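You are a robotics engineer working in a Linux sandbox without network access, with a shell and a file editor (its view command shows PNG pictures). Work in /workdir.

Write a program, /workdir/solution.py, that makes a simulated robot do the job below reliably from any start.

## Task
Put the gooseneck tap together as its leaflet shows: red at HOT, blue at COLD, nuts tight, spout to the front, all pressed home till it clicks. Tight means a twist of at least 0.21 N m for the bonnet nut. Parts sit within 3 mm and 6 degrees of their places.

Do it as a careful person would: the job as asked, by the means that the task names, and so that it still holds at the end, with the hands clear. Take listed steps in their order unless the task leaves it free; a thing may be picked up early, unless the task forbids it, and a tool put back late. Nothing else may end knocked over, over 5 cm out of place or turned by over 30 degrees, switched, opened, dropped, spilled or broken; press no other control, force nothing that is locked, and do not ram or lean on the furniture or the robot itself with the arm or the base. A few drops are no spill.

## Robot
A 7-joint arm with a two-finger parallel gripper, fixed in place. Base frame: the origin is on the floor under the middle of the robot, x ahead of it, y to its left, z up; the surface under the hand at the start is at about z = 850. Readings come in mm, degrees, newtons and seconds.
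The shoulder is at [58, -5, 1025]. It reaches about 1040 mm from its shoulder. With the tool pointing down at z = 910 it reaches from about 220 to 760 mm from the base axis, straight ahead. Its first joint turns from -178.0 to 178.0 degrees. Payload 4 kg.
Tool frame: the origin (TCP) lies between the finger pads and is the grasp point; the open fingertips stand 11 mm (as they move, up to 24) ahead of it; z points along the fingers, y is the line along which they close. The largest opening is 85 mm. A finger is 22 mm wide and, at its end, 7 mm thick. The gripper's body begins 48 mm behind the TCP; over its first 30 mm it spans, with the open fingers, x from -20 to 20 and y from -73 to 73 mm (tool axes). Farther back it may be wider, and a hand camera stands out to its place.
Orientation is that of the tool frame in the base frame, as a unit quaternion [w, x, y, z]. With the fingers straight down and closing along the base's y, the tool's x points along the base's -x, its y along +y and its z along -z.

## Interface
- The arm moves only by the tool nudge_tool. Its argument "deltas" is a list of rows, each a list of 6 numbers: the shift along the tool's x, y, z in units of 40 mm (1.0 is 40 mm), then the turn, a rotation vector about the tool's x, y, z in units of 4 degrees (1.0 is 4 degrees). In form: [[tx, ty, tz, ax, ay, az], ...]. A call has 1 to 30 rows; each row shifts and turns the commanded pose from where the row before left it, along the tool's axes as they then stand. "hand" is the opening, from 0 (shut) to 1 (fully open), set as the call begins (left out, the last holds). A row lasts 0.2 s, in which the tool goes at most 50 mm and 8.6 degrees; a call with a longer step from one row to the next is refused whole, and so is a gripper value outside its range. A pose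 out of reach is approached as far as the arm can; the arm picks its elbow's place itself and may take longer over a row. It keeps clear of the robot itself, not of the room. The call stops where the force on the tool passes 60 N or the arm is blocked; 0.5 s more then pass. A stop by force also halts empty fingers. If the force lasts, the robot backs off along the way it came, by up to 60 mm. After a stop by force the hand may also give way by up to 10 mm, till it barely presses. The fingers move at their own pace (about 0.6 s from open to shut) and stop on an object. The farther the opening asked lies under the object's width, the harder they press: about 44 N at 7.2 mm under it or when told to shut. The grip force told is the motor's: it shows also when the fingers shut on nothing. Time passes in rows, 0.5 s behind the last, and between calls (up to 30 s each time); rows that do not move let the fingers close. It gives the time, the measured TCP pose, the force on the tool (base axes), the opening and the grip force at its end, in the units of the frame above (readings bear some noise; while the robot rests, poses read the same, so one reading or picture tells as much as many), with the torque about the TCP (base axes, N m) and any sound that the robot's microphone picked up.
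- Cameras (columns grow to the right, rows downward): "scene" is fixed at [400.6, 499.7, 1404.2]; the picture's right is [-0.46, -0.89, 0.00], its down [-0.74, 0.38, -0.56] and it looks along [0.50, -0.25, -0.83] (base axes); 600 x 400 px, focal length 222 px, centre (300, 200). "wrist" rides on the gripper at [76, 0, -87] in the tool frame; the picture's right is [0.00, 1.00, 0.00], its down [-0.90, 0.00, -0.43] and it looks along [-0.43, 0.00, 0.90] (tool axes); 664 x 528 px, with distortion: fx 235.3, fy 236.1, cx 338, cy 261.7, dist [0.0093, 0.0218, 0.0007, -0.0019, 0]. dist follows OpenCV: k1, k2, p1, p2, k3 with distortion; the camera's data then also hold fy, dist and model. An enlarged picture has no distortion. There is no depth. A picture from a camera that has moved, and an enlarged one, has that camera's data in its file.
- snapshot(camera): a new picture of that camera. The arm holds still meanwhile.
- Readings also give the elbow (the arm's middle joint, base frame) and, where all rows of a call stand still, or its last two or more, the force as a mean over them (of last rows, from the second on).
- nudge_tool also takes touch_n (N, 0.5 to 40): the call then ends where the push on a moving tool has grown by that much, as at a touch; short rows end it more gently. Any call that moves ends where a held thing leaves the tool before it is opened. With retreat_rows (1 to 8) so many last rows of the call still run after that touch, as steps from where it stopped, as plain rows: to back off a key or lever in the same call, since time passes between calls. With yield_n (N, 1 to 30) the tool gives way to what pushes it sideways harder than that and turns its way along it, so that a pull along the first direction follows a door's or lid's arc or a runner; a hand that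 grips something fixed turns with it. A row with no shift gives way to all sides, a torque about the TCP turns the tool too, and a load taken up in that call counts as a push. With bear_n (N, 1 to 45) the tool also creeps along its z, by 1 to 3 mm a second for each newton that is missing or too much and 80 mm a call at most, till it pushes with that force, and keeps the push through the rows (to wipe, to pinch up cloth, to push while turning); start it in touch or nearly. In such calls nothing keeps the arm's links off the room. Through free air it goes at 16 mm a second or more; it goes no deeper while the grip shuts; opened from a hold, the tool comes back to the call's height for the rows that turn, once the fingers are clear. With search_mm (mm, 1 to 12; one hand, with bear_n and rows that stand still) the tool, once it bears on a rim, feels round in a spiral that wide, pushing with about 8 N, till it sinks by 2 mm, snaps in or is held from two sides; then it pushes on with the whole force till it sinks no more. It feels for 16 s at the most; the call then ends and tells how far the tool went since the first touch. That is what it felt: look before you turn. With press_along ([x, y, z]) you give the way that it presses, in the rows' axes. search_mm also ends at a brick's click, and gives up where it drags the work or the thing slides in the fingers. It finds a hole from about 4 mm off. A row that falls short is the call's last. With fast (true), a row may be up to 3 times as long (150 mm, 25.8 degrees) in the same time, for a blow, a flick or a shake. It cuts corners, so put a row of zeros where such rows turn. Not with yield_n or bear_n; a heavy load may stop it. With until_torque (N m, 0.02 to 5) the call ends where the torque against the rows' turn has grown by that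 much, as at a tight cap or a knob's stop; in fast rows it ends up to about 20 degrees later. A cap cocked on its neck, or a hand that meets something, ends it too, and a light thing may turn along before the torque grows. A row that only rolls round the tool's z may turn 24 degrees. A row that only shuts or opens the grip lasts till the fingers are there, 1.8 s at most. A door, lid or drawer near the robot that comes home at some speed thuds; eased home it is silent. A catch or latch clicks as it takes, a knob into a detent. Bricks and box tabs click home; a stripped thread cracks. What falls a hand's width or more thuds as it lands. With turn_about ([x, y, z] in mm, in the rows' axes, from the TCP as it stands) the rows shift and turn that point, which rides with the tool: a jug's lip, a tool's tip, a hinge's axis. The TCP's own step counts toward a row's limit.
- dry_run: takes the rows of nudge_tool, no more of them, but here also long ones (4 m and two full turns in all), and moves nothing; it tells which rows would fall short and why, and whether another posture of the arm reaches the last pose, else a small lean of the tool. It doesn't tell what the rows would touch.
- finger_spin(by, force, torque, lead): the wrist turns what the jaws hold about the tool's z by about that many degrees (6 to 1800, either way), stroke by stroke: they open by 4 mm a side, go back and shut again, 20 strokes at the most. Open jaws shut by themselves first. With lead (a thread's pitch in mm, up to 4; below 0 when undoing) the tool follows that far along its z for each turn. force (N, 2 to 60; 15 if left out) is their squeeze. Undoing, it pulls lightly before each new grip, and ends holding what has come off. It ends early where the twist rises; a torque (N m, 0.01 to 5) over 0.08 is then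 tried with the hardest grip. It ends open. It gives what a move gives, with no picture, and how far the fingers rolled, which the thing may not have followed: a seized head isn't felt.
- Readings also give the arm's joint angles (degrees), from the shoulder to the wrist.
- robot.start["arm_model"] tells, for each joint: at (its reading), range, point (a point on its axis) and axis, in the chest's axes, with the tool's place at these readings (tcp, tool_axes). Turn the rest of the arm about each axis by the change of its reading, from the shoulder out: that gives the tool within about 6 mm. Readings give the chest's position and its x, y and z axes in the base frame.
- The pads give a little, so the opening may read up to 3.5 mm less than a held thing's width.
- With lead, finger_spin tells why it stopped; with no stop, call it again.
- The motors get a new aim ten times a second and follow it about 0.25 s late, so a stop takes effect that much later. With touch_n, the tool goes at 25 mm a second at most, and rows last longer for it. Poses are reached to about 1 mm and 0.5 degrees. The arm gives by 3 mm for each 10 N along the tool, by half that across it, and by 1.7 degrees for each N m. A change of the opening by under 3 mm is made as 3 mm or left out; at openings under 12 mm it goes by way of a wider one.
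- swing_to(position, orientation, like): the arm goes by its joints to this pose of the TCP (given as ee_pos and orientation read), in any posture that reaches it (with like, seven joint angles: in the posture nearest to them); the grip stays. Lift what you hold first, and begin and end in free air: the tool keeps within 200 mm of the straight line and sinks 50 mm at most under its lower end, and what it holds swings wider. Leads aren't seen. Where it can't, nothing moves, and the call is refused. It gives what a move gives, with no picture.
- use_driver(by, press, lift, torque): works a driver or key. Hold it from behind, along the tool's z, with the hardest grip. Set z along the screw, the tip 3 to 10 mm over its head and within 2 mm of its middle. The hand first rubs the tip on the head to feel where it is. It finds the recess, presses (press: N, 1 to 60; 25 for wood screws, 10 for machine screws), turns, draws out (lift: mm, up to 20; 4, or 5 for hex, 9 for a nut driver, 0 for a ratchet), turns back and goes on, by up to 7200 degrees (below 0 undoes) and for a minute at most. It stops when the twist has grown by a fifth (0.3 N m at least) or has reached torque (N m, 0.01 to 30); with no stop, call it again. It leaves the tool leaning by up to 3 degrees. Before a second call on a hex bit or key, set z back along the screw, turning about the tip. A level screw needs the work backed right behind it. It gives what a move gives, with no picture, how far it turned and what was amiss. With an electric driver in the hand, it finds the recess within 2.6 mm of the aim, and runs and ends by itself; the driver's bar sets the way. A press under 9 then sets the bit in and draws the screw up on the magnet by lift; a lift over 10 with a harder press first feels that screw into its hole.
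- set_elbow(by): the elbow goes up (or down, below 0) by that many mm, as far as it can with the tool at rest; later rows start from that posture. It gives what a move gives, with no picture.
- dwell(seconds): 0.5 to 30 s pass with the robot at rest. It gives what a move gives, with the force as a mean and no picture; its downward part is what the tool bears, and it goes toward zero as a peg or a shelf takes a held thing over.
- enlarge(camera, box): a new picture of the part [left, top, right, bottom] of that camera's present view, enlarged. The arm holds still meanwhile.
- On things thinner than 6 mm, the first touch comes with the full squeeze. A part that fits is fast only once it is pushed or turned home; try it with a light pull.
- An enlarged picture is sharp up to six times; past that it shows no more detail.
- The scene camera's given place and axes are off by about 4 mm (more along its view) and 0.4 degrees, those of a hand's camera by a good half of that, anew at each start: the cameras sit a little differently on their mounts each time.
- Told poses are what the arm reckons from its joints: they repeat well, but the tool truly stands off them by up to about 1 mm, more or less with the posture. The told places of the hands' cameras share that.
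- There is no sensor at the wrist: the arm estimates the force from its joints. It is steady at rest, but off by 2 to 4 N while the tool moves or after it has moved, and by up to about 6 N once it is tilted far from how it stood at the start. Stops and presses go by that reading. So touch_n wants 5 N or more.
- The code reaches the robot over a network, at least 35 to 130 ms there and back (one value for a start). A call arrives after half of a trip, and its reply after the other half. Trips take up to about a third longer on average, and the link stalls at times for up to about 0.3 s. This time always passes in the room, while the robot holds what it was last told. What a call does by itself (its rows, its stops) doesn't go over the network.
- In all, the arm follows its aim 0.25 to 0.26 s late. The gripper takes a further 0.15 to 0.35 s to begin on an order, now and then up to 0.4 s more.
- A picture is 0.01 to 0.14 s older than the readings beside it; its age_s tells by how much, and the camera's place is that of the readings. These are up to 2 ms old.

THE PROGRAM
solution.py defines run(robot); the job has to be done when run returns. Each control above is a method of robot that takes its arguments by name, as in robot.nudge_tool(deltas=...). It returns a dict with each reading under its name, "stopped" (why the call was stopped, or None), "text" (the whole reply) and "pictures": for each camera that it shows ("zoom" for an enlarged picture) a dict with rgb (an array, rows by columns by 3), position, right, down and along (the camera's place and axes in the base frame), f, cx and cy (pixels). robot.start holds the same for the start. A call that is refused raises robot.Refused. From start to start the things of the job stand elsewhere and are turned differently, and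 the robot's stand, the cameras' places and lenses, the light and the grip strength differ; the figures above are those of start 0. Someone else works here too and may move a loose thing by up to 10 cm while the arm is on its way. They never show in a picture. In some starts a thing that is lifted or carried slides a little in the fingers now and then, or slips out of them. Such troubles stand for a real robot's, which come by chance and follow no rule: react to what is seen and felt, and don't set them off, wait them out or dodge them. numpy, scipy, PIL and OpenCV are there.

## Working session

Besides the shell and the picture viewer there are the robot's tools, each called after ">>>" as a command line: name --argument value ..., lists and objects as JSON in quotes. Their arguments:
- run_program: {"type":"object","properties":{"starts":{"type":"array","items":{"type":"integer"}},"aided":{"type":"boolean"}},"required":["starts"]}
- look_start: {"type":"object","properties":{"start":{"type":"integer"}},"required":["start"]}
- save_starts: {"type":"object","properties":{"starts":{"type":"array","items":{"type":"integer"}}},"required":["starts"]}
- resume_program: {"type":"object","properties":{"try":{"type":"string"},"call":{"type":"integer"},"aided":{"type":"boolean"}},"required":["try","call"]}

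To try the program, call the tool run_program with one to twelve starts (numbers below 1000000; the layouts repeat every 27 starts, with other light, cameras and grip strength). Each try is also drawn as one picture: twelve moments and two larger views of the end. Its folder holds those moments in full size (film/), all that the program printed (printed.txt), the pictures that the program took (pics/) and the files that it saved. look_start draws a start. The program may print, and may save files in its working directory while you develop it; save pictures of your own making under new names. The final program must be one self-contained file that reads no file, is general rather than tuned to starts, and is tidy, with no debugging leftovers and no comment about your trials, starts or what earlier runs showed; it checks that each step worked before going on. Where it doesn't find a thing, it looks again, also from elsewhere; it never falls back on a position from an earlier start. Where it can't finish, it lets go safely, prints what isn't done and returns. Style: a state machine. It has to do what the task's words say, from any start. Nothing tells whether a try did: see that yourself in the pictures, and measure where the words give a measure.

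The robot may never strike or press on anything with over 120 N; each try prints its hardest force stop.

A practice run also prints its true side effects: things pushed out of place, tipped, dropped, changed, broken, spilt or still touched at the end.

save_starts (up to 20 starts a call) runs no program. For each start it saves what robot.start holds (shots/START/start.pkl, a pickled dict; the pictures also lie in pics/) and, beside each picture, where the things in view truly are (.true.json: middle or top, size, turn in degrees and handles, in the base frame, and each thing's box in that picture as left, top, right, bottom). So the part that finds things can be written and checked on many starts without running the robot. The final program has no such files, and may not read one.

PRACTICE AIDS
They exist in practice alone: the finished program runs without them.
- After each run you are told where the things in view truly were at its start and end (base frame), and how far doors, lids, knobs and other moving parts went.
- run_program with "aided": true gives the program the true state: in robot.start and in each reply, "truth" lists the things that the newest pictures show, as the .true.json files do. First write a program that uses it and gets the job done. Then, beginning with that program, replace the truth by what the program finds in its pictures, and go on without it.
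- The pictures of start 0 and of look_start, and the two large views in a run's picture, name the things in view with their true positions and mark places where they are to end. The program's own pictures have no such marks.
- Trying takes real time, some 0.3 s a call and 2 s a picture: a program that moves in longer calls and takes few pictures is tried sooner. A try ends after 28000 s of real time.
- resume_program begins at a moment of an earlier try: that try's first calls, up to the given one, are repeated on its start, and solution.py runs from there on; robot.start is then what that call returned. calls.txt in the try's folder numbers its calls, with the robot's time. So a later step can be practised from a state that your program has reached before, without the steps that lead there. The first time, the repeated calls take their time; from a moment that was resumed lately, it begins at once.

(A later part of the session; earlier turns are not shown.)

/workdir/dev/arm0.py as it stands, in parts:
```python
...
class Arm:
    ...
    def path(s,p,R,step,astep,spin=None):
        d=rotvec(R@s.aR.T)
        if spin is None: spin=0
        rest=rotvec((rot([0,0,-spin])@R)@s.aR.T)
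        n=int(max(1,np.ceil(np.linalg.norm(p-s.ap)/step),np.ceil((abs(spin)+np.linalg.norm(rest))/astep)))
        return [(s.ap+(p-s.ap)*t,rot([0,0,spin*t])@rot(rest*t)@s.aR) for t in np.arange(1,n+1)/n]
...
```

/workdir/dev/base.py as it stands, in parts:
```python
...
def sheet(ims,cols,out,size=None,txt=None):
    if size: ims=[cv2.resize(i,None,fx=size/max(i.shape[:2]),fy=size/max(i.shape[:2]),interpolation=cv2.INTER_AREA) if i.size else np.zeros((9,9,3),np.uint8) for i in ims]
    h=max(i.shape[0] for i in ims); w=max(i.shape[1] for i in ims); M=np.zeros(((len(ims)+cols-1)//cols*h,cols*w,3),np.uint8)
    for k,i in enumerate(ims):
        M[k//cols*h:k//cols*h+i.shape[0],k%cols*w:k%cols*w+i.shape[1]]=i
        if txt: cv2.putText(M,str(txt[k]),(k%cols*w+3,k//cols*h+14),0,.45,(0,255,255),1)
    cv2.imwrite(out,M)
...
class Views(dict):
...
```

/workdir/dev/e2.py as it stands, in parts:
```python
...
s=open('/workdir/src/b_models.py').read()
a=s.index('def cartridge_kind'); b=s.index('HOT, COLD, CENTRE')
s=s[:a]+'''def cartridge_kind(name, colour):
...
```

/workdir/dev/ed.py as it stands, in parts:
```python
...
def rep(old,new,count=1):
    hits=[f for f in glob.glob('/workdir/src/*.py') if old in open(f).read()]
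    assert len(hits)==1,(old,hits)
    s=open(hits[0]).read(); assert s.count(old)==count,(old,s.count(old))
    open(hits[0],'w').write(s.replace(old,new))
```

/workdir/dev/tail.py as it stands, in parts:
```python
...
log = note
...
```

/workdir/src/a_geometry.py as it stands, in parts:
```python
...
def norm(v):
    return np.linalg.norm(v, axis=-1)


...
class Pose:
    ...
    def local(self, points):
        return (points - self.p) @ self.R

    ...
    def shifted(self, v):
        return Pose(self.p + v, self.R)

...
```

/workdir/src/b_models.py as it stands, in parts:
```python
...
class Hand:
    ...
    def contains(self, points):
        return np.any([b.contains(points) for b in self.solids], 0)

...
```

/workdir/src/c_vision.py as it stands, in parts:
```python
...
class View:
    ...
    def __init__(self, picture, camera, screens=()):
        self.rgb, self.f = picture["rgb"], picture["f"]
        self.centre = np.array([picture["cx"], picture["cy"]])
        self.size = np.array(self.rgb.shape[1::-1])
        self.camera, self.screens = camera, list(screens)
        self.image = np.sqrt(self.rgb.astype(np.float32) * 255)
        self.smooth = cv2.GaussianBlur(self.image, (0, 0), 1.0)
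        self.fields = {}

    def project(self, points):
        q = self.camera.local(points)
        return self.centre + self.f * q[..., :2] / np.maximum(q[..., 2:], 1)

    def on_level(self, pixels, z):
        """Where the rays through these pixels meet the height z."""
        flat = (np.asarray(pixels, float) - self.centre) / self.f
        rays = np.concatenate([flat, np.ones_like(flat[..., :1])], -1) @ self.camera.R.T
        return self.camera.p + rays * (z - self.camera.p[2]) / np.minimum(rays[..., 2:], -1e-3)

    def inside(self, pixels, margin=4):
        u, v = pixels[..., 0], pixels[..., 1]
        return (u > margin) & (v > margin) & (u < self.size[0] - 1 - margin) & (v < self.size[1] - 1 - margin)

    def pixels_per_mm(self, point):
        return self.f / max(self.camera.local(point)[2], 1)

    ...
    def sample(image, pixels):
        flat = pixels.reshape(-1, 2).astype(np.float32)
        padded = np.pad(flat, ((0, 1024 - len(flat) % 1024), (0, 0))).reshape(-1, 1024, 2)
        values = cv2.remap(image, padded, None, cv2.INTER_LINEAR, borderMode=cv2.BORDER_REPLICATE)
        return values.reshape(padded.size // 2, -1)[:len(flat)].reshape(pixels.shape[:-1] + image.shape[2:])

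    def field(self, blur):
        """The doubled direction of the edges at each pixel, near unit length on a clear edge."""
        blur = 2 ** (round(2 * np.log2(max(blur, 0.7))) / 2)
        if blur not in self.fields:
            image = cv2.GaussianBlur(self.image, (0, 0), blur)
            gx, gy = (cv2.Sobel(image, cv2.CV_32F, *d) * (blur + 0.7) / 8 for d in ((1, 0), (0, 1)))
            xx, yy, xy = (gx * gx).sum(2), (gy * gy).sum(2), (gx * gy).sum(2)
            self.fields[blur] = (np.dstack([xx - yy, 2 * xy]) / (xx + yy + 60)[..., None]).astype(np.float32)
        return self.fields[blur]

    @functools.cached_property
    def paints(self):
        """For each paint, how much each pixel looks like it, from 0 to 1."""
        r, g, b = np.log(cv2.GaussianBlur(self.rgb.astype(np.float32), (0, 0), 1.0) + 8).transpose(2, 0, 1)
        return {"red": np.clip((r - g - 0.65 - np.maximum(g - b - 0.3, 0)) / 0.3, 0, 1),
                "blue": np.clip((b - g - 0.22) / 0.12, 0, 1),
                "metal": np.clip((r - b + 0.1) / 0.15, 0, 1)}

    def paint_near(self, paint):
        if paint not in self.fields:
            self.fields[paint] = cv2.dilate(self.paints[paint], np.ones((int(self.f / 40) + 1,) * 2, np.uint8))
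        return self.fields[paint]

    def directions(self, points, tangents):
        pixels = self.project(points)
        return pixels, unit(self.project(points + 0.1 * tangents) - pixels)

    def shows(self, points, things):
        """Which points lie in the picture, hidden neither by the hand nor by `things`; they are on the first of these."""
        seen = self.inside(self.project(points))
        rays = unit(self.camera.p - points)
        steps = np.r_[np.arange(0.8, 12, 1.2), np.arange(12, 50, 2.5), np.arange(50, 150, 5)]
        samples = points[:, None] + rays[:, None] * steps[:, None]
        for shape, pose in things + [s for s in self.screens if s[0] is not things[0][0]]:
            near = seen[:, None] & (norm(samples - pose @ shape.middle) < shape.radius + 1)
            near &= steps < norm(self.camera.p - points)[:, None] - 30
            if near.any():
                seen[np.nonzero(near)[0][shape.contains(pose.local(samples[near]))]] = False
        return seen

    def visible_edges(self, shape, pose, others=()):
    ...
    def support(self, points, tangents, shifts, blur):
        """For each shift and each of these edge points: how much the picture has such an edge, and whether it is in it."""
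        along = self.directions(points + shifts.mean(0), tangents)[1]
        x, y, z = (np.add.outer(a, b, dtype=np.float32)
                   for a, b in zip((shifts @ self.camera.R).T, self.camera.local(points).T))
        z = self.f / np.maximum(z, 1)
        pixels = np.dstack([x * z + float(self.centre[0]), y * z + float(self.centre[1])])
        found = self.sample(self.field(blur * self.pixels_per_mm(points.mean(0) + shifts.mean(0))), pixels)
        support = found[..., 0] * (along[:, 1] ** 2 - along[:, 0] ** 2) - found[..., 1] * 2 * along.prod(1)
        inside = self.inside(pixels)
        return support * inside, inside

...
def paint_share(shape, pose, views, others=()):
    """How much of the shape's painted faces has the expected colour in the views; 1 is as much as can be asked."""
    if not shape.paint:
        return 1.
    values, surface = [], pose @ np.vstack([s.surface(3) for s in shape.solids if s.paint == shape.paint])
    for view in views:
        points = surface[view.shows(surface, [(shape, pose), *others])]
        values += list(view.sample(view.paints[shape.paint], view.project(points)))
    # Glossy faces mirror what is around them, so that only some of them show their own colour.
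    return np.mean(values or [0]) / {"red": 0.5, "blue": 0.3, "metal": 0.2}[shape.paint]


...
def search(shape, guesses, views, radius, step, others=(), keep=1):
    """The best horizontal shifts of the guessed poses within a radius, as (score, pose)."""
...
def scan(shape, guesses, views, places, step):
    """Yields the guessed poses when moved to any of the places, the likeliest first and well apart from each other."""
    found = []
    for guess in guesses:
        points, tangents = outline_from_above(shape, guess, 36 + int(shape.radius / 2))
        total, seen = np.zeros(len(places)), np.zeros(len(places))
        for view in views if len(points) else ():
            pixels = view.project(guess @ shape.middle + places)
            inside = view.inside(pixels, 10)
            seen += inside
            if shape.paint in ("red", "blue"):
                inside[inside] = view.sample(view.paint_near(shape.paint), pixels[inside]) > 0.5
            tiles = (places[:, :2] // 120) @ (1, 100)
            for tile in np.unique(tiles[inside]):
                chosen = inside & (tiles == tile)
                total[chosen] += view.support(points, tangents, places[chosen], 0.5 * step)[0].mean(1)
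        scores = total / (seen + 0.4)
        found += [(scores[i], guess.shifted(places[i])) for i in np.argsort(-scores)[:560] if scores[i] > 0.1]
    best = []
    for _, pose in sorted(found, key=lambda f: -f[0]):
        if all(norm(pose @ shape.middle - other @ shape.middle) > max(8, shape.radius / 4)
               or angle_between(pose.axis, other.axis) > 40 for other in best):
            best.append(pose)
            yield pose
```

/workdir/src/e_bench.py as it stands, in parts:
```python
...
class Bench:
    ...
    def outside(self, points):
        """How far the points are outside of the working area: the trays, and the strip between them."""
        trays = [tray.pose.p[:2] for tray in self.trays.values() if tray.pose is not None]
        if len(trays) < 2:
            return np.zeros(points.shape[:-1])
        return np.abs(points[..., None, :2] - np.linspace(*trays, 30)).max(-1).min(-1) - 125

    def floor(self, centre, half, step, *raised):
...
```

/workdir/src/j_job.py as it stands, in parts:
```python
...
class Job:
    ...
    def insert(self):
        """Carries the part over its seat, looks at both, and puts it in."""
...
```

```bash
cd /workdir/dev; echo "PP=$PYTHONPATH"; which python python3; python mem.py 027_start45 2>&1 | cut -c1-170
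```

```text
/bin/python
/bin/python3
import [96, 96]
views [171, 171] (524, 664, 3)
body 27.3 [261, 261]
parts tray 21.3 [296, 296] [0.82, 0.47, 0.45] 4
trim tray 22.4 [296, 295] [0.7, 0.42, 0.32] 4
spout 6.4 [303, 303] [0.65, 0.65] 5
pull rod 0.2 [319, 319] [0.68] 5
bell cover 10.1 [410, 354] [0.75, 0.69, 0.27] 5
cold cartridge 5.2 [445, 375] [0.64, 0.59, 0.28] 6
hot cartridge 5.7 [467, 379] [0.68, 0.22, 0.19] 7
cross handle 17.1 [470, 390] [0.6, 0.54, 0.19] 7
bonnet nut 14.2 [509, 395] [0.85, 0.85, 0.43] 8
cold button 12.4 [513, 422] [0.79, 0.74, 0.72] 8
hot button 14.2 [540, 422] [0.73, 0.67, 0.62] 8
         19937676 function calls (19930675 primitive calls) in 148.703 seconds

   Ordered by: cumulative time
   List reduced from 294 to 28 due to restriction <28>

   ncalls  tottime  percall  cumtime  percall filename:lineno(function)
       12    0.003    0.000  148.699   12.392 /workdir/src/g_finder.py:84(find)
       12    0.028    0.002  148.604   12.384 /workdir/src/g_finder.py:66(candidates)
      145    0.014    0.000   72.863    0.503 /workdir/src/g_finder.py:37(fit)
      134    0.002    0.000   67.254    0.502 /workdir/src/g_finder.py:77(<genexpr>)
      195    9.507    0.049   66.421    0.341 /workdir/src/c_vision.py:211(scan)
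     7196   13.891    0.002   62.977    0.009 /workdir/src/c_vision.py:75(shows)
     6520    0.176    0.000   62.637    0.010 /workdir/src/c_vision.py:88(visible_edges)
    46682    9.107    0.000   48.583    0.001 /workdir/src/c_vision.py:94(support)
      247    0.600    0.002   43.912    0.178 /workdir/src/c_vision.py:162(refine)
   916448   31.376    0.000   31.376    0.000 {method 'reduce' of 'numpy.ufunc' objects}
   424039    0.494    0.000   26.518    0.000 /workdir/src/a_geometry.py:26(norm)
    61000    0.554    0.000   23.927    0.000 /workdir/src/c_vision.py:41(sample)
22573/16400    0.203    0.000   23.153    0.001 /workdir/src/a_geometry.py:226(contains)
      157    0.005    0.000   18.992    0.121 /workdir/src/c_vision.py:193(search)
      450    0.037    0.000   18.966    0.042 /workdir/src/c_vision.py:123(match)
    61000   17.627    0.000   17.627    0.000 {remap}
      247    0.004    0.000   15.351    0.062 /workdir/src/g_finder.py:33(score)
    59790    6.548    0.000   11.516    0.000 /workdir/src/a_geometry.py:185(contains)
     6173    1.159    0.000    9.923    0.002 /workdir/src/a_geometry.py:243(contains)
   398636    9.387    0.000    9.387    0.000 /workdir/src/a_geometry.py:88(local)
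    57083    1.964    0.000    8.918    0.000 /workdir/src/a_geometry.py:143(contains)
      247    0.131    0.001    8.254    0.033 /workdir/src/c_vision.py:135(quality)
      247    0.033    0.000    7.090    0.029 /workdir/src/c_vision.py:150(paint_share)
7958/7130    0.087    0.000    6.226    0.001 /workdir/src/a_geometry.py:233(edges)
   130976    3.898    0.000    5.981    0.000 /workdir/src/c_vision.py:24(project)
   186728    0.287    0.000    5.836    0.000 /workdir/src/c_vision.py:97(<genexpr>)
    21851    1.013    0.000    5.774    0.000 /workdir/src/a_geometry.py:195(edges)
```

```bash
cd /workdir/dev; cp -r ../src ../src_027; cat ed.py; cat > e1.py <<'E'
from ed import rep
rep('''    return np.linalg.norm(v, axis=-1)
''','''    return np.sqrt(np.einsum("...i,...i", v, v))
''')
rep('''        self.image = np.sqrt(self.rgb.astype(np.float32) * 255)
        self.smooth = cv2.GaussianBlur(self.image, (0, 0), 1.0)
        self.fields = {}
''','''        self.smooth = self.blurred(1.0)
        self.maps = {}    # what has been derived from the picture, packed into bytes

    def blurred(self, blur):
        """The picture with its dark parts brightened, and blurred."""
        return cv2.GaussianBlur(np.sqrt(self.rgb.astype(np.float32) * 255), (0, 0), blur)
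''')
rep('''    def field(self, blur):
        """The doubled direction of the edges at each pixel, near unit length on a clear edge."""
        blur = 2 ** (round(2 * np.log2(max(blur, 0.7))) / 2)
        if blur not in self.fields:
            image = cv2.GaussianBlur(self.image, (0, 0), blur)
            gx, gy = (cv2.Sobel(image, cv2.CV_32F, *d) * (blur + 0.7) / 8 for d in ((1, 0), (0, 1)))
            xx, yy, xy = (gx * gx).sum(2), (gy * gy).sum(2), (gx * gy).sum(2)
            self.fields[blur] = (np.dstack([xx - yy, 2 * xy]) / (xx + yy + 60)[..., None]).astype(np.float32)
        return self.fields[blur]

    @functools.cached_property
    def paints(self):
        """For each paint, how much each pixel looks like it, from 0 to 1."""
        r, g, b = np.log(cv2.GaussianBlur(self.rgb.astype(np.float32), (0, 0), 1.0) + 8).transpose(2, 0, 1)
        return {"red": np.clip((r - g - 0.65 - np.maximum(g - b - 0.3, 0)) / 0.3, 0, 1),
                "blue": np.clip((b - g - 0.22) / 0.12, 0, 1),
                "metal": np.clip((r - b + 0.1) / 0.15, 0, 1)}

    def paint_near(self, paint):
        if paint not in self.fields:
            self.fields[paint] = cv2.dilate(self.paints[paint], np.ones((int(self.f / 40) + 1,) * 2, np.uint8))
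        return self.fields[paint]
''','''    def look_up(self, pixels, derive, *arguments):
        """The values at these pixels of a map that `derive` makes; they lie between -1 and 1."""
        key = derive.__name__, arguments
        if key not in self.maps:
            self.maps[key] = (derive(*arguments) * 127 + 128.5).astype(np.uint8)
        return (self.sample(self.maps[key], pixels) - np.float32(128)) / 127

    def edge_map(self, blur):
        """The doubled direction of the edges at each pixel, near unit length on a clear edge."""
        image = self.blurred(blur)
        gx, gy = (cv2.Sobel(image, cv2.CV_32F, *d, scale=(blur + 0.7) / 8) for d in ((1, 0), (0, 1)))
        xx, yy, xy = (np.einsum("...i,...i", a, b) for a, b in ((gx, gx), (gy, gy), (gx, gy)))
        return np.dstack([xx - yy, 2 * xy]) / (xx + yy + 60)[..., None]

    def paint_map(self, paint, reach=0):
        """How much each pixel, or the likest within that reach, looks like the paint, from 0 to 1."""
        r, g, b = np.log(cv2.GaussianBlur(self.rgb.astype(np.float32), (0, 0), 1.0) + 8).transpose(2, 0, 1)
        likeness = {"red": (r - g - 0.65 - np.maximum(g - b - 0.3, 0)) / 0.3,
                    "blue": (b - g - 0.22) / 0.12,
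                    "metal": (r - b + 0.1) / 0.15}[paint]
        return cv2.dilate(np.clip(likeness, 0, 1), np.ones((int(2 * reach) + 1,) * 2, np.uint8))
''')
rep('''        samples = points[:, None] + rays[:, None] * steps[:, None]
        for shape, pose in things + [s for s in self.screens if s[0] is not things[0][0]]:
            near = seen[:, None] & (norm(samples - pose @ shape.middle) < shape.radius + 1)
            near &= steps < norm(self.camera.p - points)[:, None] - 30
            if near.any():
                seen[np.nonzero(near)[0][shape.contains(pose.local(samples[near]))]] = False
        return seen
''','''        ahead = steps < norm(self.camera.p - points)[:, None] - 30
        for shape, pose in things + [s for s in self.screens if s[0] is not things[0][0]]:
            offsets = pose @ shape.middle - points
            nearest = np.einsum("ij,ij->i", offsets, rays)    # how far along each ray the thing's middle is
            chords = (shape.radius + 1) ** 2 - norm(offsets) ** 2 + nearest ** 2
            if (chords[seen] > 0).any():
                ray, step = np.nonzero(seen[:, None] & ahead & ((steps - nearest[:, None]) ** 2 < chords[:, None]))
                seen[ray[shape.contains(pose.local(points[ray] + rays[ray] * steps[step, None]))]] = False
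        return seen
''')
rep('''        found = self.sample(self.field(blur * self.pixels_per_mm(points.mean(0) + shifts.mean(0))), pixels)
        support = found[..., 0] * (along[:, 1] ** 2 - along[:, 0] ** 2) - found[..., 1] * 2 * along.prod(1)
''','''        blur = max(blur * self.pixels_per_mm(points.mean(0) + shifts.mean(0)), 0.7)
        found = self.look_up(pixels, self.edge_map, 2 ** (round(2 * np.log2(blur)) / 2))
        support = found[..., 0] * (v * v - u * u) - found[..., 1] * (2 * u * v)
''')
rep('''        along = self.directions(points + shifts.mean(0), tangents)[1]
''','''        u, v = self.directions(points + shifts.mean(0), tangents)[1].astype(np.float32).T
''')
rep('''view.sample(view.paints[shape.paint], view.project(points))''','''view.look_up(view.project(points), view.paint_map, shape.paint)''')
rep('''    found = []
    for guess in guesses:
        points, tangents = outline''','''    found, tiles = [], (places[:, :2] // 120) @ (1, 100)
    tiles = [np.nonzero(tiles == tile)[0] for tile in np.unique(tiles)]
    for guess in guesses:
        points, tangents = outline''')
rep('''                inside[inside] = view.sample(view.paint_near(shape.paint), pixels[inside]) > 0.5
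            tiles = (places[:, :2] // 120) @ (1, 100)
            for tile in np.unique(tiles[inside]):
                chosen = inside & (tiles == tile)
                total[chosen] += view.support(points, tangents, places[chosen], 0.5 * step)[0].mean(1)
        scores = total / (seen + 0.4)
        found += [(scores[i], guess.shifted(places[i])) for i in np.argsort(-scores)[:560] if scores[i] > 0.1]
    best = []
    for _, pose in sorted(found, key=lambda f: -f[0]):
        if all(''','''                inside[inside] = view.look_up(pixels[inside], view.paint_map, shape.paint, view.f / 80) > 0.5
            for chosen in filter(len, (tile[inside[tile]] for tile in tiles)):
                total[chosen] += view.support(points, tangents, places[chosen], 0.5 * step)[0].mean(1)
        scores = total / (seen + 0.4)
        found += [(scores[i], guess, i) for i in np.argsort(-scores)[:560] if scores[i] > 0.1]
    best = []
    for _, guess, i in sorted(found, key=lambda f: -f[0]):
        pose = guess.shifted(places[i])
        if all(''')
rep('''        return np.abs(points[..., None, :2] - np.linspace(*trays, 30)).max(-1).min(-1) - 125
''','''        return cKDTree(np.linspace(*trays, 30)).query(points[..., :2], p=np.inf)[0] - 125
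''')
E
python e1.py; grep -n "fields\|\.image\|paints\|on_level" ../src/*.py; python mem.py 027_start45 2>&1 | cut -c1-170
```

```text
import glob
def rep(old,new,count=1):
    hits=[f for f in glob.glob('/workdir/src/*.py') if old in open(f).read()]
    assert len(hits)==1,(old,hits)
    s=open(hits[0]).read(); assert s.count(old)==count,(old,s.count(old))
    open(hits[0],'w').write(s.replace(old,new))
../src/c_vision.py:31:    def on_level(self, pixels, z):
import [96, 96]
views [148, 148] (524, 664, 3)
body 26.1 [184, 166]
Traceback (most recent call last):
  File "/workdir/dev/mem.py", line 19, in <module>
    print(kind.name,round(time.process_time()-t0,1),rss(),last[-1],len(vs[0].fields),flush=True)
                                                                       ^^^^^^^^^^^^
AttributeError: 'View' object has no attribute 'fields'
```

```bash
cd /workdir/dev; grep -ln on_level *.py; cat > e1.py <<'E'
from ed import rep
rep('''    def on_level(self, pixels, z):
        """Where the rays through these pixels meet the height z."""
        flat = (np.asarray(pixels, float) - self.centre) / self.f
        rays = np.concatenate([flat, np.ones_like(flat[..., :1])], -1) @ self.camera.R.T
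        return self.camera.p + rays * (z - self.camera.p[2]) / np.minimum(rays[..., 2:], -1e-3)

''','')
E
python e1.py; sed -i 's/\.fields/.maps/' mem.py; python mem.py 027_start45 2>&1 | cut -c1-170
```

```text
import [96, 96]
views [148, 148] (524, 664, 3)
body 24.8 [183, 166]
parts tray 21.8 [192, 174] [0.82, 0.47, 0.45] 4
trim tray 22.4 [192, 175] [0.7, 0.42, 0.32] 4
spout 4.9 [195, 175] [0.65, 0.65] 5
pull rod 0.1 [196, 176] [0.68] 5
bell cover 6.3 [210, 190] [0.75, 0.69, 0.27] 6
cold cartridge 3.8 [210, 193] [0.64, 0.59, 0.28] 7
hot cartridge 4.0 [210, 199] [0.68, 0.22, 0.19] 9
cross handle 11.2 [210, 198] [0.6, 0.54, 0.19] 9
bonnet nut 7.1 [227, 203] [0.85, 0.85, 0.43] 10
cold button 6.4 [227, 199] [0.79, 0.74, 0.72] 10
hot button 7.6 [227, 199] [0.73, 0.67, 0.62] 10
         19905259 function calls (19898153 primitive calls) in 113.559 seconds

   Ordered by: cumulative time
   List reduced from 295 to 28 due to restriction <28>

   ncalls  tottime  percall  cumtime  percall filename:lineno(function)
       12    0.003    0.000  113.554    9.463 /workdir/src/g_finder.py:84(find)
       12    0.021    0.002  113.455    9.455 /workdir/src/g_finder.py:66(candidates)
      134    0.002    0.000   63.384    0.473 /workdir/src/g_finder.py:77(<genexpr>)
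      195    2.952    0.015   62.551    0.321 /workdir/src/c_vision.py:210(scan)
    46682    7.079    0.000   50.852    0.001 /workdir/src/c_vision.py:92(support)
      145    0.014    0.000   44.761    0.309 /workdir/src/g_finder.py:37(fit)
     6520    0.144    0.000   37.263    0.006 /workdir/src/c_vision.py:86(visible_edges)
     7196    5.711    0.001   34.024    0.005 /workdir/src/c_vision.py:71(shows)
      247    0.580    0.002   27.484    0.111 /workdir/src/c_vision.py:161(refine)
    49150    1.969    0.000   26.948    0.001 /workdir/src/c_vision.py:45(look_up)
    61000    0.547    0.000   25.489    0.000 /workdir/src/c_vision.py:38(sample)
22873/16595    0.184    0.000   23.824    0.001 /workdir/src/a_geometry.py:226(contains)
    61000   19.036    0.000   19.036    0.000 {remap}
      157    0.005    0.000   12.934    0.082 /workdir/src/c_vision.py:192(search)
      450    0.035    0.000   12.908    0.029 /workdir/src/c_vision.py:122(match)
    60555    6.858    0.000   12.072    0.000 /workdir/src/a_geometry.py:185(contains)
   148093    2.312    0.000   10.395    0.000 /workdir/src/a_geometry.py:143(contains)
   496031   10.103    0.000   10.103    0.000 /workdir/src/a_geometry.py:88(local)
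     6278    1.198    0.000    9.924    0.002 /workdir/src/a_geometry.py:243(contains)
   542858    8.668    0.000    8.668    0.000 {method 'reduce' of 'numpy.ufunc' objects}
      247    0.004    0.000    8.361    0.034 /workdir/src/g_finder.py:33(score)
   186728    0.201    0.000    6.398    0.000 /workdir/src/c_vision.py:95(<genexpr>)
   140046    6.197    0.000    6.197    0.000 {method 'outer' of 'numpy.ufunc' objects}
7958/7130    0.089    0.000    6.059    0.001 /workdir/src/a_geometry.py:233(edges)
   130976    3.894    0.000    5.981    0.000 /workdir/src/c_vision.py:27(project)
    21851    1.019    0.000    5.588    0.000 /workdir/src/a_geometry.py:195(edges)
   148127    0.081    0.000    5.235    0.000 {method 'all' of 'numpy.ndarray' objects}
```

```bash
cd /workdir/dev; cat > e1.py <<'E'
from ed import rep
rep('''            if (chords[seen] > 0).any():
                ray, step = np.nonzero(seen[:, None] & ahead & ((steps - nearest[:, None]) ** 2 < chords[:, None]))
''','''            ray, step = np.nonzero(seen[:, None] & ahead & ((steps - nearest[:, None]) ** 2 < chords[:, None]))
            if len(ray):
''')
E
python e1.py; cat lg.sh sum.sh; cat ../runs/027_start53/printed.txt; grep -v "\] \. " ../runs/027_start53/log.txt | awk '/step 7/,/step 9/' | cut -c1-200
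```

```text
#!/bin/bash
d=$(ls -d /workdir/runs/$1* | tail -1)
grep -vE '^\[[^]]*\] \. ' $d/log.txt | cut -c1-${2:-200}
#!/bin/bash
# per start: check gaps (T = clicked/tight), net snaps
for d in /workdir/runs/$1_*; do echo ${d##*start} snaps $(( $(grep -o "heard.*" $d/log.txt | grep -o snap | wc -l) - $(grep -o "heard.*" $d/log.txt | grep -o pop | wc -l) )) thuds $(grep -c thud $d/log.txt) tight $(grep '\] tight' $d/log.txt | awk '{print $5}') gaps $(grep -E '\] check -?[0-9]' $d/log.txt | sed -E 's/.*\[[^ ]+ [^ ]+ (-?[0-9]+\.?[0-9]?)[^ ]*\] [^ ]+ [^ ]+ (.)[a-z]+ (.).*/\1\2/; s/F//' ); done
!! SETBACK PICK bell cover the bell cover has slipped out
!! SETBACK PICK bell cover the bell cover is not where it was
!! SETBACK PICK spout the spout is not where it was
!! SETBACK PICK spout the spout is not where it was
!! SETBACK INSERT cross handle the part is not to be seen in the hand
The tap is put together.
[298 1959s] #### step 7 after call 298
[298 1959s] == LOCATE spout
[302 1968s] confirm spout 0.83 [629.6 -110.4 922.8] -3.3 1.9 | truth off [-0.4 0.6 -1.2] yaw -3.0 tilt 2
[302 1968s] == PICK spout
[304 1971s] plan 5 [0. 0. 102.47] -90 0 27.9 None 2
[306 1974s] still spout 0.84 [0. -0.75 0.] [-0.1 -0.34 0.01] -0.07
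[311 1989s] == INSERT spout
[314 2003s] in hand [(0.11, ([0., 0., 0.]), ([0., 0., 0.])), (0.6, ([3.2, 0., 6.2]), ([0., 0., 0.2])), (0.57, ([5.4, 0.1, 4.3]), ([-0., 2.6, 0.3]))]
[315 2007s] still tap body 0.51 [0. 0. 0.] [-0.03 0.01 -0.] -0.09
[318 2014s] at entry [0.23 0.04 25.39] 0.2
[319 2018s] touch at gap 15.9 [0.33 0.05 15.89]
[323 2032s] pressed to gap 1.3 [-1.01 -10.5 1.26] 0
[326 2041s] == CHECK spout
[330 2052s] confirm tap body 0.6 [539.9 128.3 910.] -182.0 0.0 | truth off [-1.1 0.3 25.] yaw 178.0 tilt 0
[330 2053s] check again 0.14 [0.13 -0.17 -1.42]
[335 2149s] check 0.21 [5. 5.47 -5.29] 12.7 119.3 False False
[335 2149s] == PICK spout
[337 2171s] plan 27 [0. 4.51 103.52] -90 6 27.9 None 7
[339 2174s] still spout 0.21 [4.5 2.25 0.] [-0.21 0. 0.] 0.01
[339 2174s] !! SETBACK PICK spout the spout is not where it was
[339 2174s] == RECOVER spout
[342 2176s] == CHECK spout
[346 2186s] confirm tap body 0.62 [539.8 128.6 910.] -182.0 0.0 | truth off [-1.2 0.6 25.] yaw 178.0 tilt 0
[346 2186s] check again 0.15 [0.03 0.19 -1.48]
[352 2269s] check 0.23 [-5.63 5.09 -4.23] 12.8 89.0 False False
[352 2269s] == PICK spout
[354 2294s] plan 30 [0. 0. 104.97] 90 0 27.9 None 13
[356 2296s] still spout 0.19 [0.75 5.25 0.] [0.24 1.62 -0.] 0.8
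[356 2296s] !! SETBACK PICK spout the spout is not where it was
[356 2296s] == RECOVER spout
[361 2302s] == CHECK spout
[365 2311s] confirm tap body 0.63 [540. 128.4 910.] -182.1 0.0 | truth off [-1. 0.4 25.] yaw 178.0 tilt 0
[365 2311s] check again 0.15 [0.09 0.37 -1.95]
[370 2377s] check 0.2 [2.3 3.34 -4.93] 6.7 149.9 False False
[370 2377s] == LOCATE spout
[375 2438s] confirm spout 0.24 [568.3 152.6 884.9] -2.8 93.0 | truth off [-61.7 263.6 -39.1] yaw -3.0 tilt 2
[379 2475s] find spout [(0.29, ([608., -8., 924.]), 0), (0.21, ([561., 150., 959.]), 1), (0.19, ([518., 154., 960.]), 1)]
[383 2525s] confirm spout 0.28 [644.3 -102.7 924.2] 32.3 0.8 | truth off [14.3 8.3 0.2] yaw -3.0 tilt 2
[383 2538s] find spout [(0.21, ([561., 150., 959.]), 1), (0.19, ([518., 154., 960.]), 1), (0.18, ([561., 116., 900.]), 93)]
[387 2598s] confirm spout 0.21 [565.8 148.8 959.6] -232.8 0.8 | truth off [-64.2 259.8 35.6] yaw -3.0 tilt 2
[387 2612s] find spout [(0.19, ([518., 154., 960.]), 1), (0.18, ([561., 116., 900.]), 93), (0.18, ([508., 122., 959.]), 1)]
[404 2724s] find spout [(0.46, ([466., 356., 861.]), 93), (0.42, ([497., 514., 924.]), 1), (0.3, ([619., -106., 924.]), 2)]
[408 2767s] confirm spout 0.54 [465. 355.9 862.7] -38.1 94.1 | truth off [-165. 466.9 -61.3] yaw -3.0 tilt 2
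[408 2767s] == PICK spout
[410 2784s] plan 167 [-19.27 0. 98.68] -180 58 27.9 0 36
[412 2787s] still spout 0.56 [-0.75 0.75 0.] [0.01 0.4 0.01] -0.07
[415 2792s] == SET_DOWN spout
[416 2794s] in hand [(0.37, ([0.1, 0., -0.]), ([0., 0., 0.2])), (0.32, ([0.2, 0., -0.5]), ([0., 0., 0.1])), (0.33, ([0.4, -0.7, -3.9]), ([2.6, 0.8, -1.3]))]
[418 2806s] release [621.76 -59.7 953.36] 58 0
[419 2808s] in hand [(0.41, ([0.1, 0., 0.]), ([0., -0., -0.1])), (0.32, ([-1., 0., -1.1]), ([-0., 0.1, -0.2])), (0.39, ([-0.7, 1.2, 0.1]), ([-0.7, 0.6, -0.7]))]
[420 2811s] still trim tray 0.27 [0. 0.75 0.] [-0.08 0.29 -0.] 0.2
[423 2816s] at entry [-0.27 0.32 25.68] 0.1
[425 2820s] touch at gap 18.4 [0.3 1.52 18.38]
[426 2824s] touch at gap 4.6 [0.4 1.02 4.63]
[428 2828s] == LOCATE spout
[432 2833s] confirm spout 0.63 [609.8 -98.2 925.4] -57.7 2.0 | truth off [-20.2 12.8 1.4] yaw -3.0 tilt 2
[432 2833s] == PICK spout
[434 2837s] plan 5 [0. 0. 102.47] 90 0 27.9 None 2
[436 2839s] still spout 0.75 [-0.75 0.75 0.] [-0.11 0.62 -0.] -0.2
[441 2855s] == INSERT spout
[444 2871s] in hand [(0.56, ([-0.2, -0., 0.2]), ([-0., 0.1, -0.1])), (0.66, ([-1.4, -0., 3.7]), ([-0., -0., -0.])), (0.55, ([-1.7, 0.1, 2.]), ([0., -0.2, -0.1]))]
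[445 2873s] still tap body 0.52 [0. 0. 0.] [0.06 -0.02 -0.] 0.16
[448 2881s] at entry [-0.57 0.16 25.81] 0.1
[450 2887s] touch at gap -0.2 [-0.33 0.32 -0.19]
[451 2891s] pressed to gap -1.4 [-0.3 0.97 -1.39] 1
[454 2898s] == CHECK spout
[459 2906s] confirm tap body 0.6 [539.8 128.6 910.] -182.0 0.0 | truth off [-1.2 0.6 25.] yaw 178.0 tilt 0
[459 2906s] check 0.77 [0.11 0.01 -0.03] 0.1 0.5 True False
[459 2906s] == NEXT spout
[459 2906s] #### step 8 after call 459
[459 2906s] == LOCATE cross handle
[463 2914s] confirm cross handle 0.71 [540.5 -181.9 867.] 11.2 0.0 | truth off [4.5 -0.9 -0.] yaw -166.0 tilt 0
[463 2914s] == PICK cross handle
[465 2918s] plan 7 [0. 0. 26.3] -135 0 47.8 None 0
[467 2920s] still cross handle 0.74 [0. 0. 0.] [0.39 -0.03 0.] 0.4
[470 2926s] == INSERT cross handle
[472 2932s] in hand [(0.69, ([-0.3, -0., -0.4]), ([-0., 0.1, -0.2])), (0.63, ([-0.1, -0., -0.7]), ([-0., 0.2, -0.4])), (0.55, ([-0., 0.1, -0.6]), ([-0.3, 0.6, -0.5]))]
[473 2935s] still tap body 0.63 [0. 0. 0.] [0.16 0.06 -0.] 0.13
[476 2941s] at entry [0.24 0.02 16.41] 0.1
[477 2945s] touch at gap 1.9 [0.14 -0.08 1.91]
[479 2952s] pressed to gap 0.0 [0.19 -0.2 0.01] 2
[482 2958s] == CHECK cross handle
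[486 2967s] confirm tap body 0.6 [540.4 144.6 940.1] -182.0 0.0 | truth off [-0.6 16.6 55.1] yaw 178.0 tilt 0
[486 2968s] check 0.55 [0.03 -0.02 -0.04] 0.1 0.4 True False
[486 2968s] == NEXT cross handle
[486 2968s] #### step 9 after call 486
```

```bash
cd /workdir; grep -E "^\[(31[0-9]|32[0-7]) " runs/027_start53/log.txt | cut -c1-330; python - <<'E'
import sys; sys.path.insert(0,'dev')
from base import *
V=Views('027_start53')
ns=[n for n in sorted(V.info) if 313<=n<=335]
print(ns)
sheet([V[n].rgb[...,::-1].copy() for n in ns[:6]],3,'/tmp/a.png',520,ns)
E
```

```text
[310 1987s] . nudge_ {deltas: 15} p=[631.4 -76.3 986.] yaw=-93 tilt=0.1 F=[-0.2 -3.4 -2.] M=[0.57 -0.06 0.07] w=14.8/36.8 q=[-17 41 -20 60 13 81 86] 
[311 1989s] . nudge_ {deltas: 5} p=[631.1 -75.7 1041.4] yaw=-93 tilt=0.2 F=[1.2 -1.7 -2.6] M=[0.31 0.18 0.01] w=14.8/36.8 q=[-16 40 -20 52 13 90 87] 
[311 1989s] == INSERT spout
[312 1998s] . nudge_ {deltas: 30} p=[539.4 133.8 1080.5] yaw=88 tilt=0.3 F=[0.4 -0.4 -1.9] M=[0.13 0.1 -0.07] w=14.8/36.7 q=[22 26 12 67 -5 88 -103] 
[313 2000s] . nudge_ {deltas: 3} p=[538.9 133.6 1060.3] yaw=88 tilt=0.2 F=[-0.4 -2.1 -3.9] M=[0.44 -0.01 0.15] w=14.8/36.3 q=[22 26 12 70 -5 84 -103] 
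[314 2001s] . picture [540. 167. 1026.] 90 from [534. 56. 1147.]
[314 2003s] in hand [(0.11, ([0., 0., 0.]), ([0., 0., 0.])), (0.6, ([3.2, 0., 6.2]), ([0., 0., 0.2])), (0.57, ([5.4, 0.1, 4.3]), ([-0., 2.6, 0.3]))]
[315 2005s] . picture [540. 128. 915.] 75 from [534. 56. 1147.]
[315 2007s] still tap body 0.51 [0. 0. 0.] [-0.03 0.01 -0.] -0.09
[316 2010s] . nudge_ {deltas: 2} p=[539.4 136.9 1059.9] yaw=88 tilt=0.2 F=[-1.1 -1.5 -3.2] M=[0.3 -0.19 0.16] w=14.8/36.5 q=[23 26 11 70 -5 85 -104] 
[317 2013s] . nudge_ {deltas: 8, touch_n: 7} p=[539.8 136.7 1026.9] yaw=88 tilt=0.2 F=[0.7 -1.3 -1.4] M=[0.14 0.11 0.12] w=14.8/37.1 q=[23 27 11 75 -5 79 -103] 
[318 2014s] . nudge_ {deltas: 2} p=[539.7 131.2 1026.4] yaw=88 tilt=0.2 F=[1.3 -0.4 -2.2] M=[0.1 0.18 0.07] w=14.8/36.7 q=[22 27 11 75 -5 79 -103] 
[318 2014s] at entry [0.23 0.04 25.39] 0.2
[319 2018s] . nudge_ {deltas: 12, touch_n: 6} p=[539.6 131.2 1016.9] yaw=88 tilt=0.2 F=[-1.8 -1. 0.6] M=[0.1 -0.25 0.08] w=14.8/36.7 q=[22 27 11 76 -5 77 -103] stopped in row 6: the force on the tool changed by as much a 
[319 2018s] touch at gap 15.9 [0.33 0.05 15.89]
[320 2021s] . nudge_ {deltas: 4, bear_n: 22.0} p=[540. 131.5 1016.8] yaw=88 tilt=0.4 F=[-4.7 -1.4 20.9] M=[-0.08 0.17 0.05] w=14.8/36.9 q=[22 27 12 76 -5 77 -103] 
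[321 2025s] . nudge_ {deltas: 4, bear_n: 30.0} p=[539.9 133.4 1015.8] yaw=88 tilt=0.1 F=[-3.6 1.4 27.2] M=[-0.03 0.25 0.] w=14.8/36.8 q=[22 27 11 77 -5 76 -103] 
[322 2028s] . nudge_ {deltas: 4, bear_n: 38.0} p=[540.2 136.7 1011.8] yaw=88 tilt=0.8 F=[-2.3 5.7 32.4] M=[0.32 0.82 -0.05] w=14.8/36.8 q=[22 27 11 77 -6 76 -102] 
[323 2032s] . nudge_ {deltas: 4, bear_n: 45.0} p=[540.2 139.4 1002.3] yaw=89 tilt=1.1 F=[-2.1 7.1 35.5] M=[0.52 0.5 -0.12] w=14.8/36.5 q=[22 28 11 79 -6 74 -102] 
[323 2032s] pressed to gap 1.3 [-1.01 -10.5 1.26] 0
[324 2036s] . nudge_ {deltas: 4, bear_n: 1.5} p=[539.7 136.2 1003.2] yaw=89 tilt=0.9 F=[1.6 6.3 0.] M=[0.44 -0.25 -0.02] w=14.8/36.7 q=[22 27 11 79 -6 74 -102] 
[325 2039s] . nudge_ {deltas: 2, hand: 0.26} p=[539.6 136.3 1003.1] yaw=89 tilt=0.8 F=[-0.3 -1.1 0.1] M=[0.09 -0.04 -0.07] w=21.8/0.0 q=[22 27 11 79 -6 74 -102] ['heard: thud']
[326 2041s] . nudge_ {deltas: 6} p=[539.5 132.1 1061.7] yaw=88 tilt=0.1 F=[-0.2 0.4 -0.9] M=[0.28 0.16 -0.04] w=21.8/0.0 q=[22 26 12 70 -5 85 -103] 
[326 2041s] == CHECK spout
[327 2043s] . nudge_ {deltas: 10} p=[484.3 156.4 1055.6] yaw=88 tilt=0.2 F=[-0.4 -1.8 -0.5] M=[0.38 -0.05 0.06] w=21.8/0.1 q=[28 20 11 80 -4 80 -108] 
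[314, 315, 328, 330, 333, 335]
```

View /tmp/a.png

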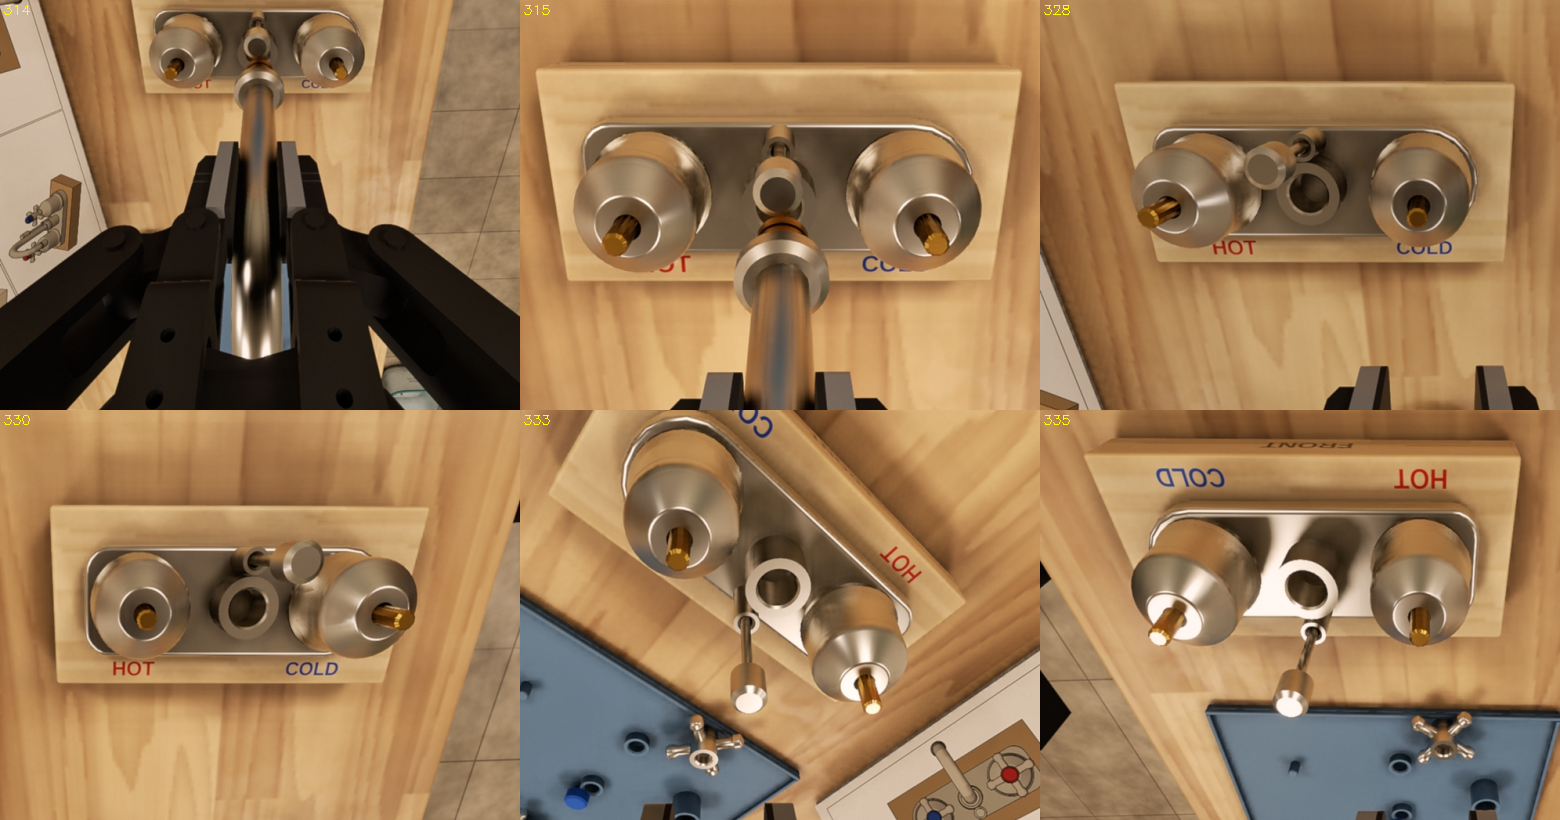

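```bash
cd /workdir; python - <<'E'
import glob,re,collections
D=collections.defaultdict(list)
for f in sorted(glob.glob('runs/02[0-9]_*/log.txt')):
    cur=None
    for l in open(f):
        m=re.search(r'== (\w+) (.*)',l)
        if m:
            if cur and cur[1]: D[cur[0]].append(cur[1:]+[f.split('/')[1]])
            cur=[m[2].replace('hot ','').replace('cold ',''),[],None] if m[1]=='INSERT' else None
        if cur:
            m=re.search(r'touch at gap (\S+)',l)
            if m: cur[1].append(float(m[1]))
            m=re.search(r'pressed to gap (\S+) \[(\S+) (\S+)',l)
            if m: cur[2]=(float(m[1]),round((float(m[2])**2+float(m[3])**2)**.5,1))
for k,v in D.items():
    print(k,len(v))
    print('  single:',sorted(a[0][0] for a in v if len(a[0])==1))
    print('  multi:',[(a[0],a[1]) for a in v if len(a[0])>1])
    print('  odd press:',[(a[0],a[1],a[2]) for a in v if a[1] and (a[1][1]>1.8 or abs(a[1][0])>2.5)])
E
```

```text
cartridge 58
  single: [16.4, 16.5, 16.6, 16.8, 17.0, 17.1, 17.2, 17.5, 17.8, 18.5, 19.0, 19.5, 19.9, 20.2, 20.4, 20.4, 20.6, 20.8, 20.8, 20.8, 20.9, 20.9, 21.0, 21.0, 21.1, 21.1, 21.2, 21.3, 21.3, 21.3, 21.3, 21.3, 21.4, 21.5, 21.5, 21.5, 21.5, 21.5, 21.5, 21.6, 21.7, 21.7, 21.7, 21.8, 21.8, 21.8, 21.8, 21.8, 21.9, 21.9, 22.0, 22.0, 22.1, 22.2, 22.2, 22.3, 22.5, 22.6]
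  multi: []
  odd press: []
bonnet nut 56
  single: [1.9, 4.0, 4.1, 4.2, 4.3, 4.3, 4.3, 4.4, 4.4, 4.5, 4.5, 4.5, 4.5, 4.5, 4.6, 4.6, 4.6, 4.6, 4.6, 4.7, 4.7, 4.7, 4.8, 4.8, 4.8, 4.8, 4.8, 4.9, 5.0, 5.0, 5.0, 5.0, 5.1, 5.2, 7.3, 7.4, 7.5, 7.5, 7.6, 7.7, 7.7, 7.8, 7.8, 7.8, 7.9, 8.0, 8.0, 8.0, 8.1, 8.1, 8.1, 8.1, 8.2, 8.6, 8.9]
  multi: [([15.3, 3.8], None)]
  odd press: []
bell cover 58
  single: [-0.9, -0.6, -0.5, -0.5, -0.3, -0.3, -0.2, -0.2, -0.2, -0.2, -0.1, -0.1, -0.1, -0.1, -0.1, -0.1, -0.1, -0.0, 0.1, 0.1, 0.1, 0.1, 0.1, 0.2, 0.2, 0.2, 0.2, 0.2, 0.3, 0.3, 0.3, 0.4, 0.4, 0.4, 0.4, 0.5, 0.5, 0.5, 0.5, 0.6, 0.6, 0.6, 0.6, 0.6, 0.7, 0.7, 0.7, 1.3, 1.4, 1.6, 1.7, 1.8, 4.3, 4.6]
  multi: [([29.9, -1.8], (-2.0, 2.2)), ([17.7, -0.6], (-0.9, 0.3)), ([13.2, 0.5], (-0.7, 0.5)), ([20.8, 1.6], (1.4, 1.6))]
  odd press: [([29.9, -1.8], (-2.0, 2.2), '021_start30'), ([1.4], (1.3, 2.3), '025_start36'), ([1.3], (1.0, 2.0), '027_start50')]
pull rod 28
  single: [-0.5, -0.4, -0.2, -0.2, -0.1, -0.0, -0.0, -0.0, 0.0, 0.1, 0.1, 0.2, 0.2, 0.2, 0.2, 0.3, 0.4, 0.4, 0.5, 0.5, 0.5, 0.5, 0.6, 0.6, 0.7, 0.7, 1.1, 1.2]
  multi: []
  odd press: [([0.6], (0.6, 2.0), '020_start14'), ([0.5], (0.0, 2.1), '027_start61')]
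spout 30
  single: [-0.2, 0.6, 0.6, 0.8, 0.9, 0.9, 0.9, 0.9, 1.0, 1.1, 1.1, 1.1, 1.1, 1.1, 1.1, 1.1, 1.2, 1.2, 1.3, 1.3, 1.4, 1.4, 1.4, 1.6, 1.6, 1.7, 12.0, 15.9]
  multi: [([22.8, 2.4], (0.3, 0.7)), ([17.0, -0.9], (-2.5, 1.1))]
  odd press: [([1.2], (-5.7, 0.2), '020_start7'), ([1.1], (-9.1, 3.3), '021_start28'), ([1.1], (-9.0, 2.7), '023_start28'), ([0.8], (-12.1, 3.6), '024_start28'), ([1.3], (-4.0, 0.7), '025_start38'), ([12.0], (-9.8, 0.8), '025_start43'), ([1.1], (-8.5, 2.7), '027_start41'), ([1.1], (-4.7, 1.2), '027_start45'), ([1.6], (-2.7, 1.6), '027_start50'), ([15.9], (1.3, 10.5), '027_start53')]
cross handle 58
  single: [1.1, 1.1, 1.2, 1.2, 1.2, 1.2, 1.2, 1.2, 1.2, 1.3, 1.3, 1.3, 1.3, 1.3, 1.3, 1.3, 1.4, 1.4, 1.4, 1.4, 1.4, 1.4, 1.5, 1.5, 1.5, 1.5, 1.5, 1.5, 1.5, 1.5, 1.5, 1.5, 1.5, 1.6, 1.6, 1.6, 1.6, 1.6, 1.6, 1.7, 1.7, 1.7, 1.7, 1.7, 1.7, 1.8, 1.8, 1.9, 1.9, 1.9, 2.0, 2.0, 2.3, 2.3, 2.5, 2.6, 8.4]
  multi: [([12.4, 2.1], (0.6, 0.4))]
  odd press: [([1.7], (-5.0, 2.1), '021_start31')]
button 55
  single: [-0.1, 0.4, 0.6, 0.9, 1.0, 1.1, 1.1, 1.2, 1.2, 1.2, 1.2, 1.2, 1.3, 1.3, 1.3, 1.3, 1.4, 1.4, 1.4, 1.4, 1.4, 1.4, 1.4, 1.5, 1.5, 1.5, 1.5, 1.5, 1.5, 1.5, 1.6, 1.7, 1.7, 1.7, 1.7, 1.8, 1.8, 1.8, 1.9, 2.0, 2.0, 2.0, 2.0, 2.2, 2.3, 2.4, 3.2, 3.5]
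  multi: [([4.2, 0.4], (0.3, 0.2)), ([3.9, 1.3], (0.2, 0.2)), ([4.6, 4.6, 1.5], (1.3, 0.8)), ([4.3, 1.7], (0.7, 0.2)), ([4.1, 1.4], (0.3, 0.2)), ([4.3, 4.3, 1.4], (0.1, 0.4)), ([4.2, 1.4], (0.2, 0.5))]
  odd press: []
```

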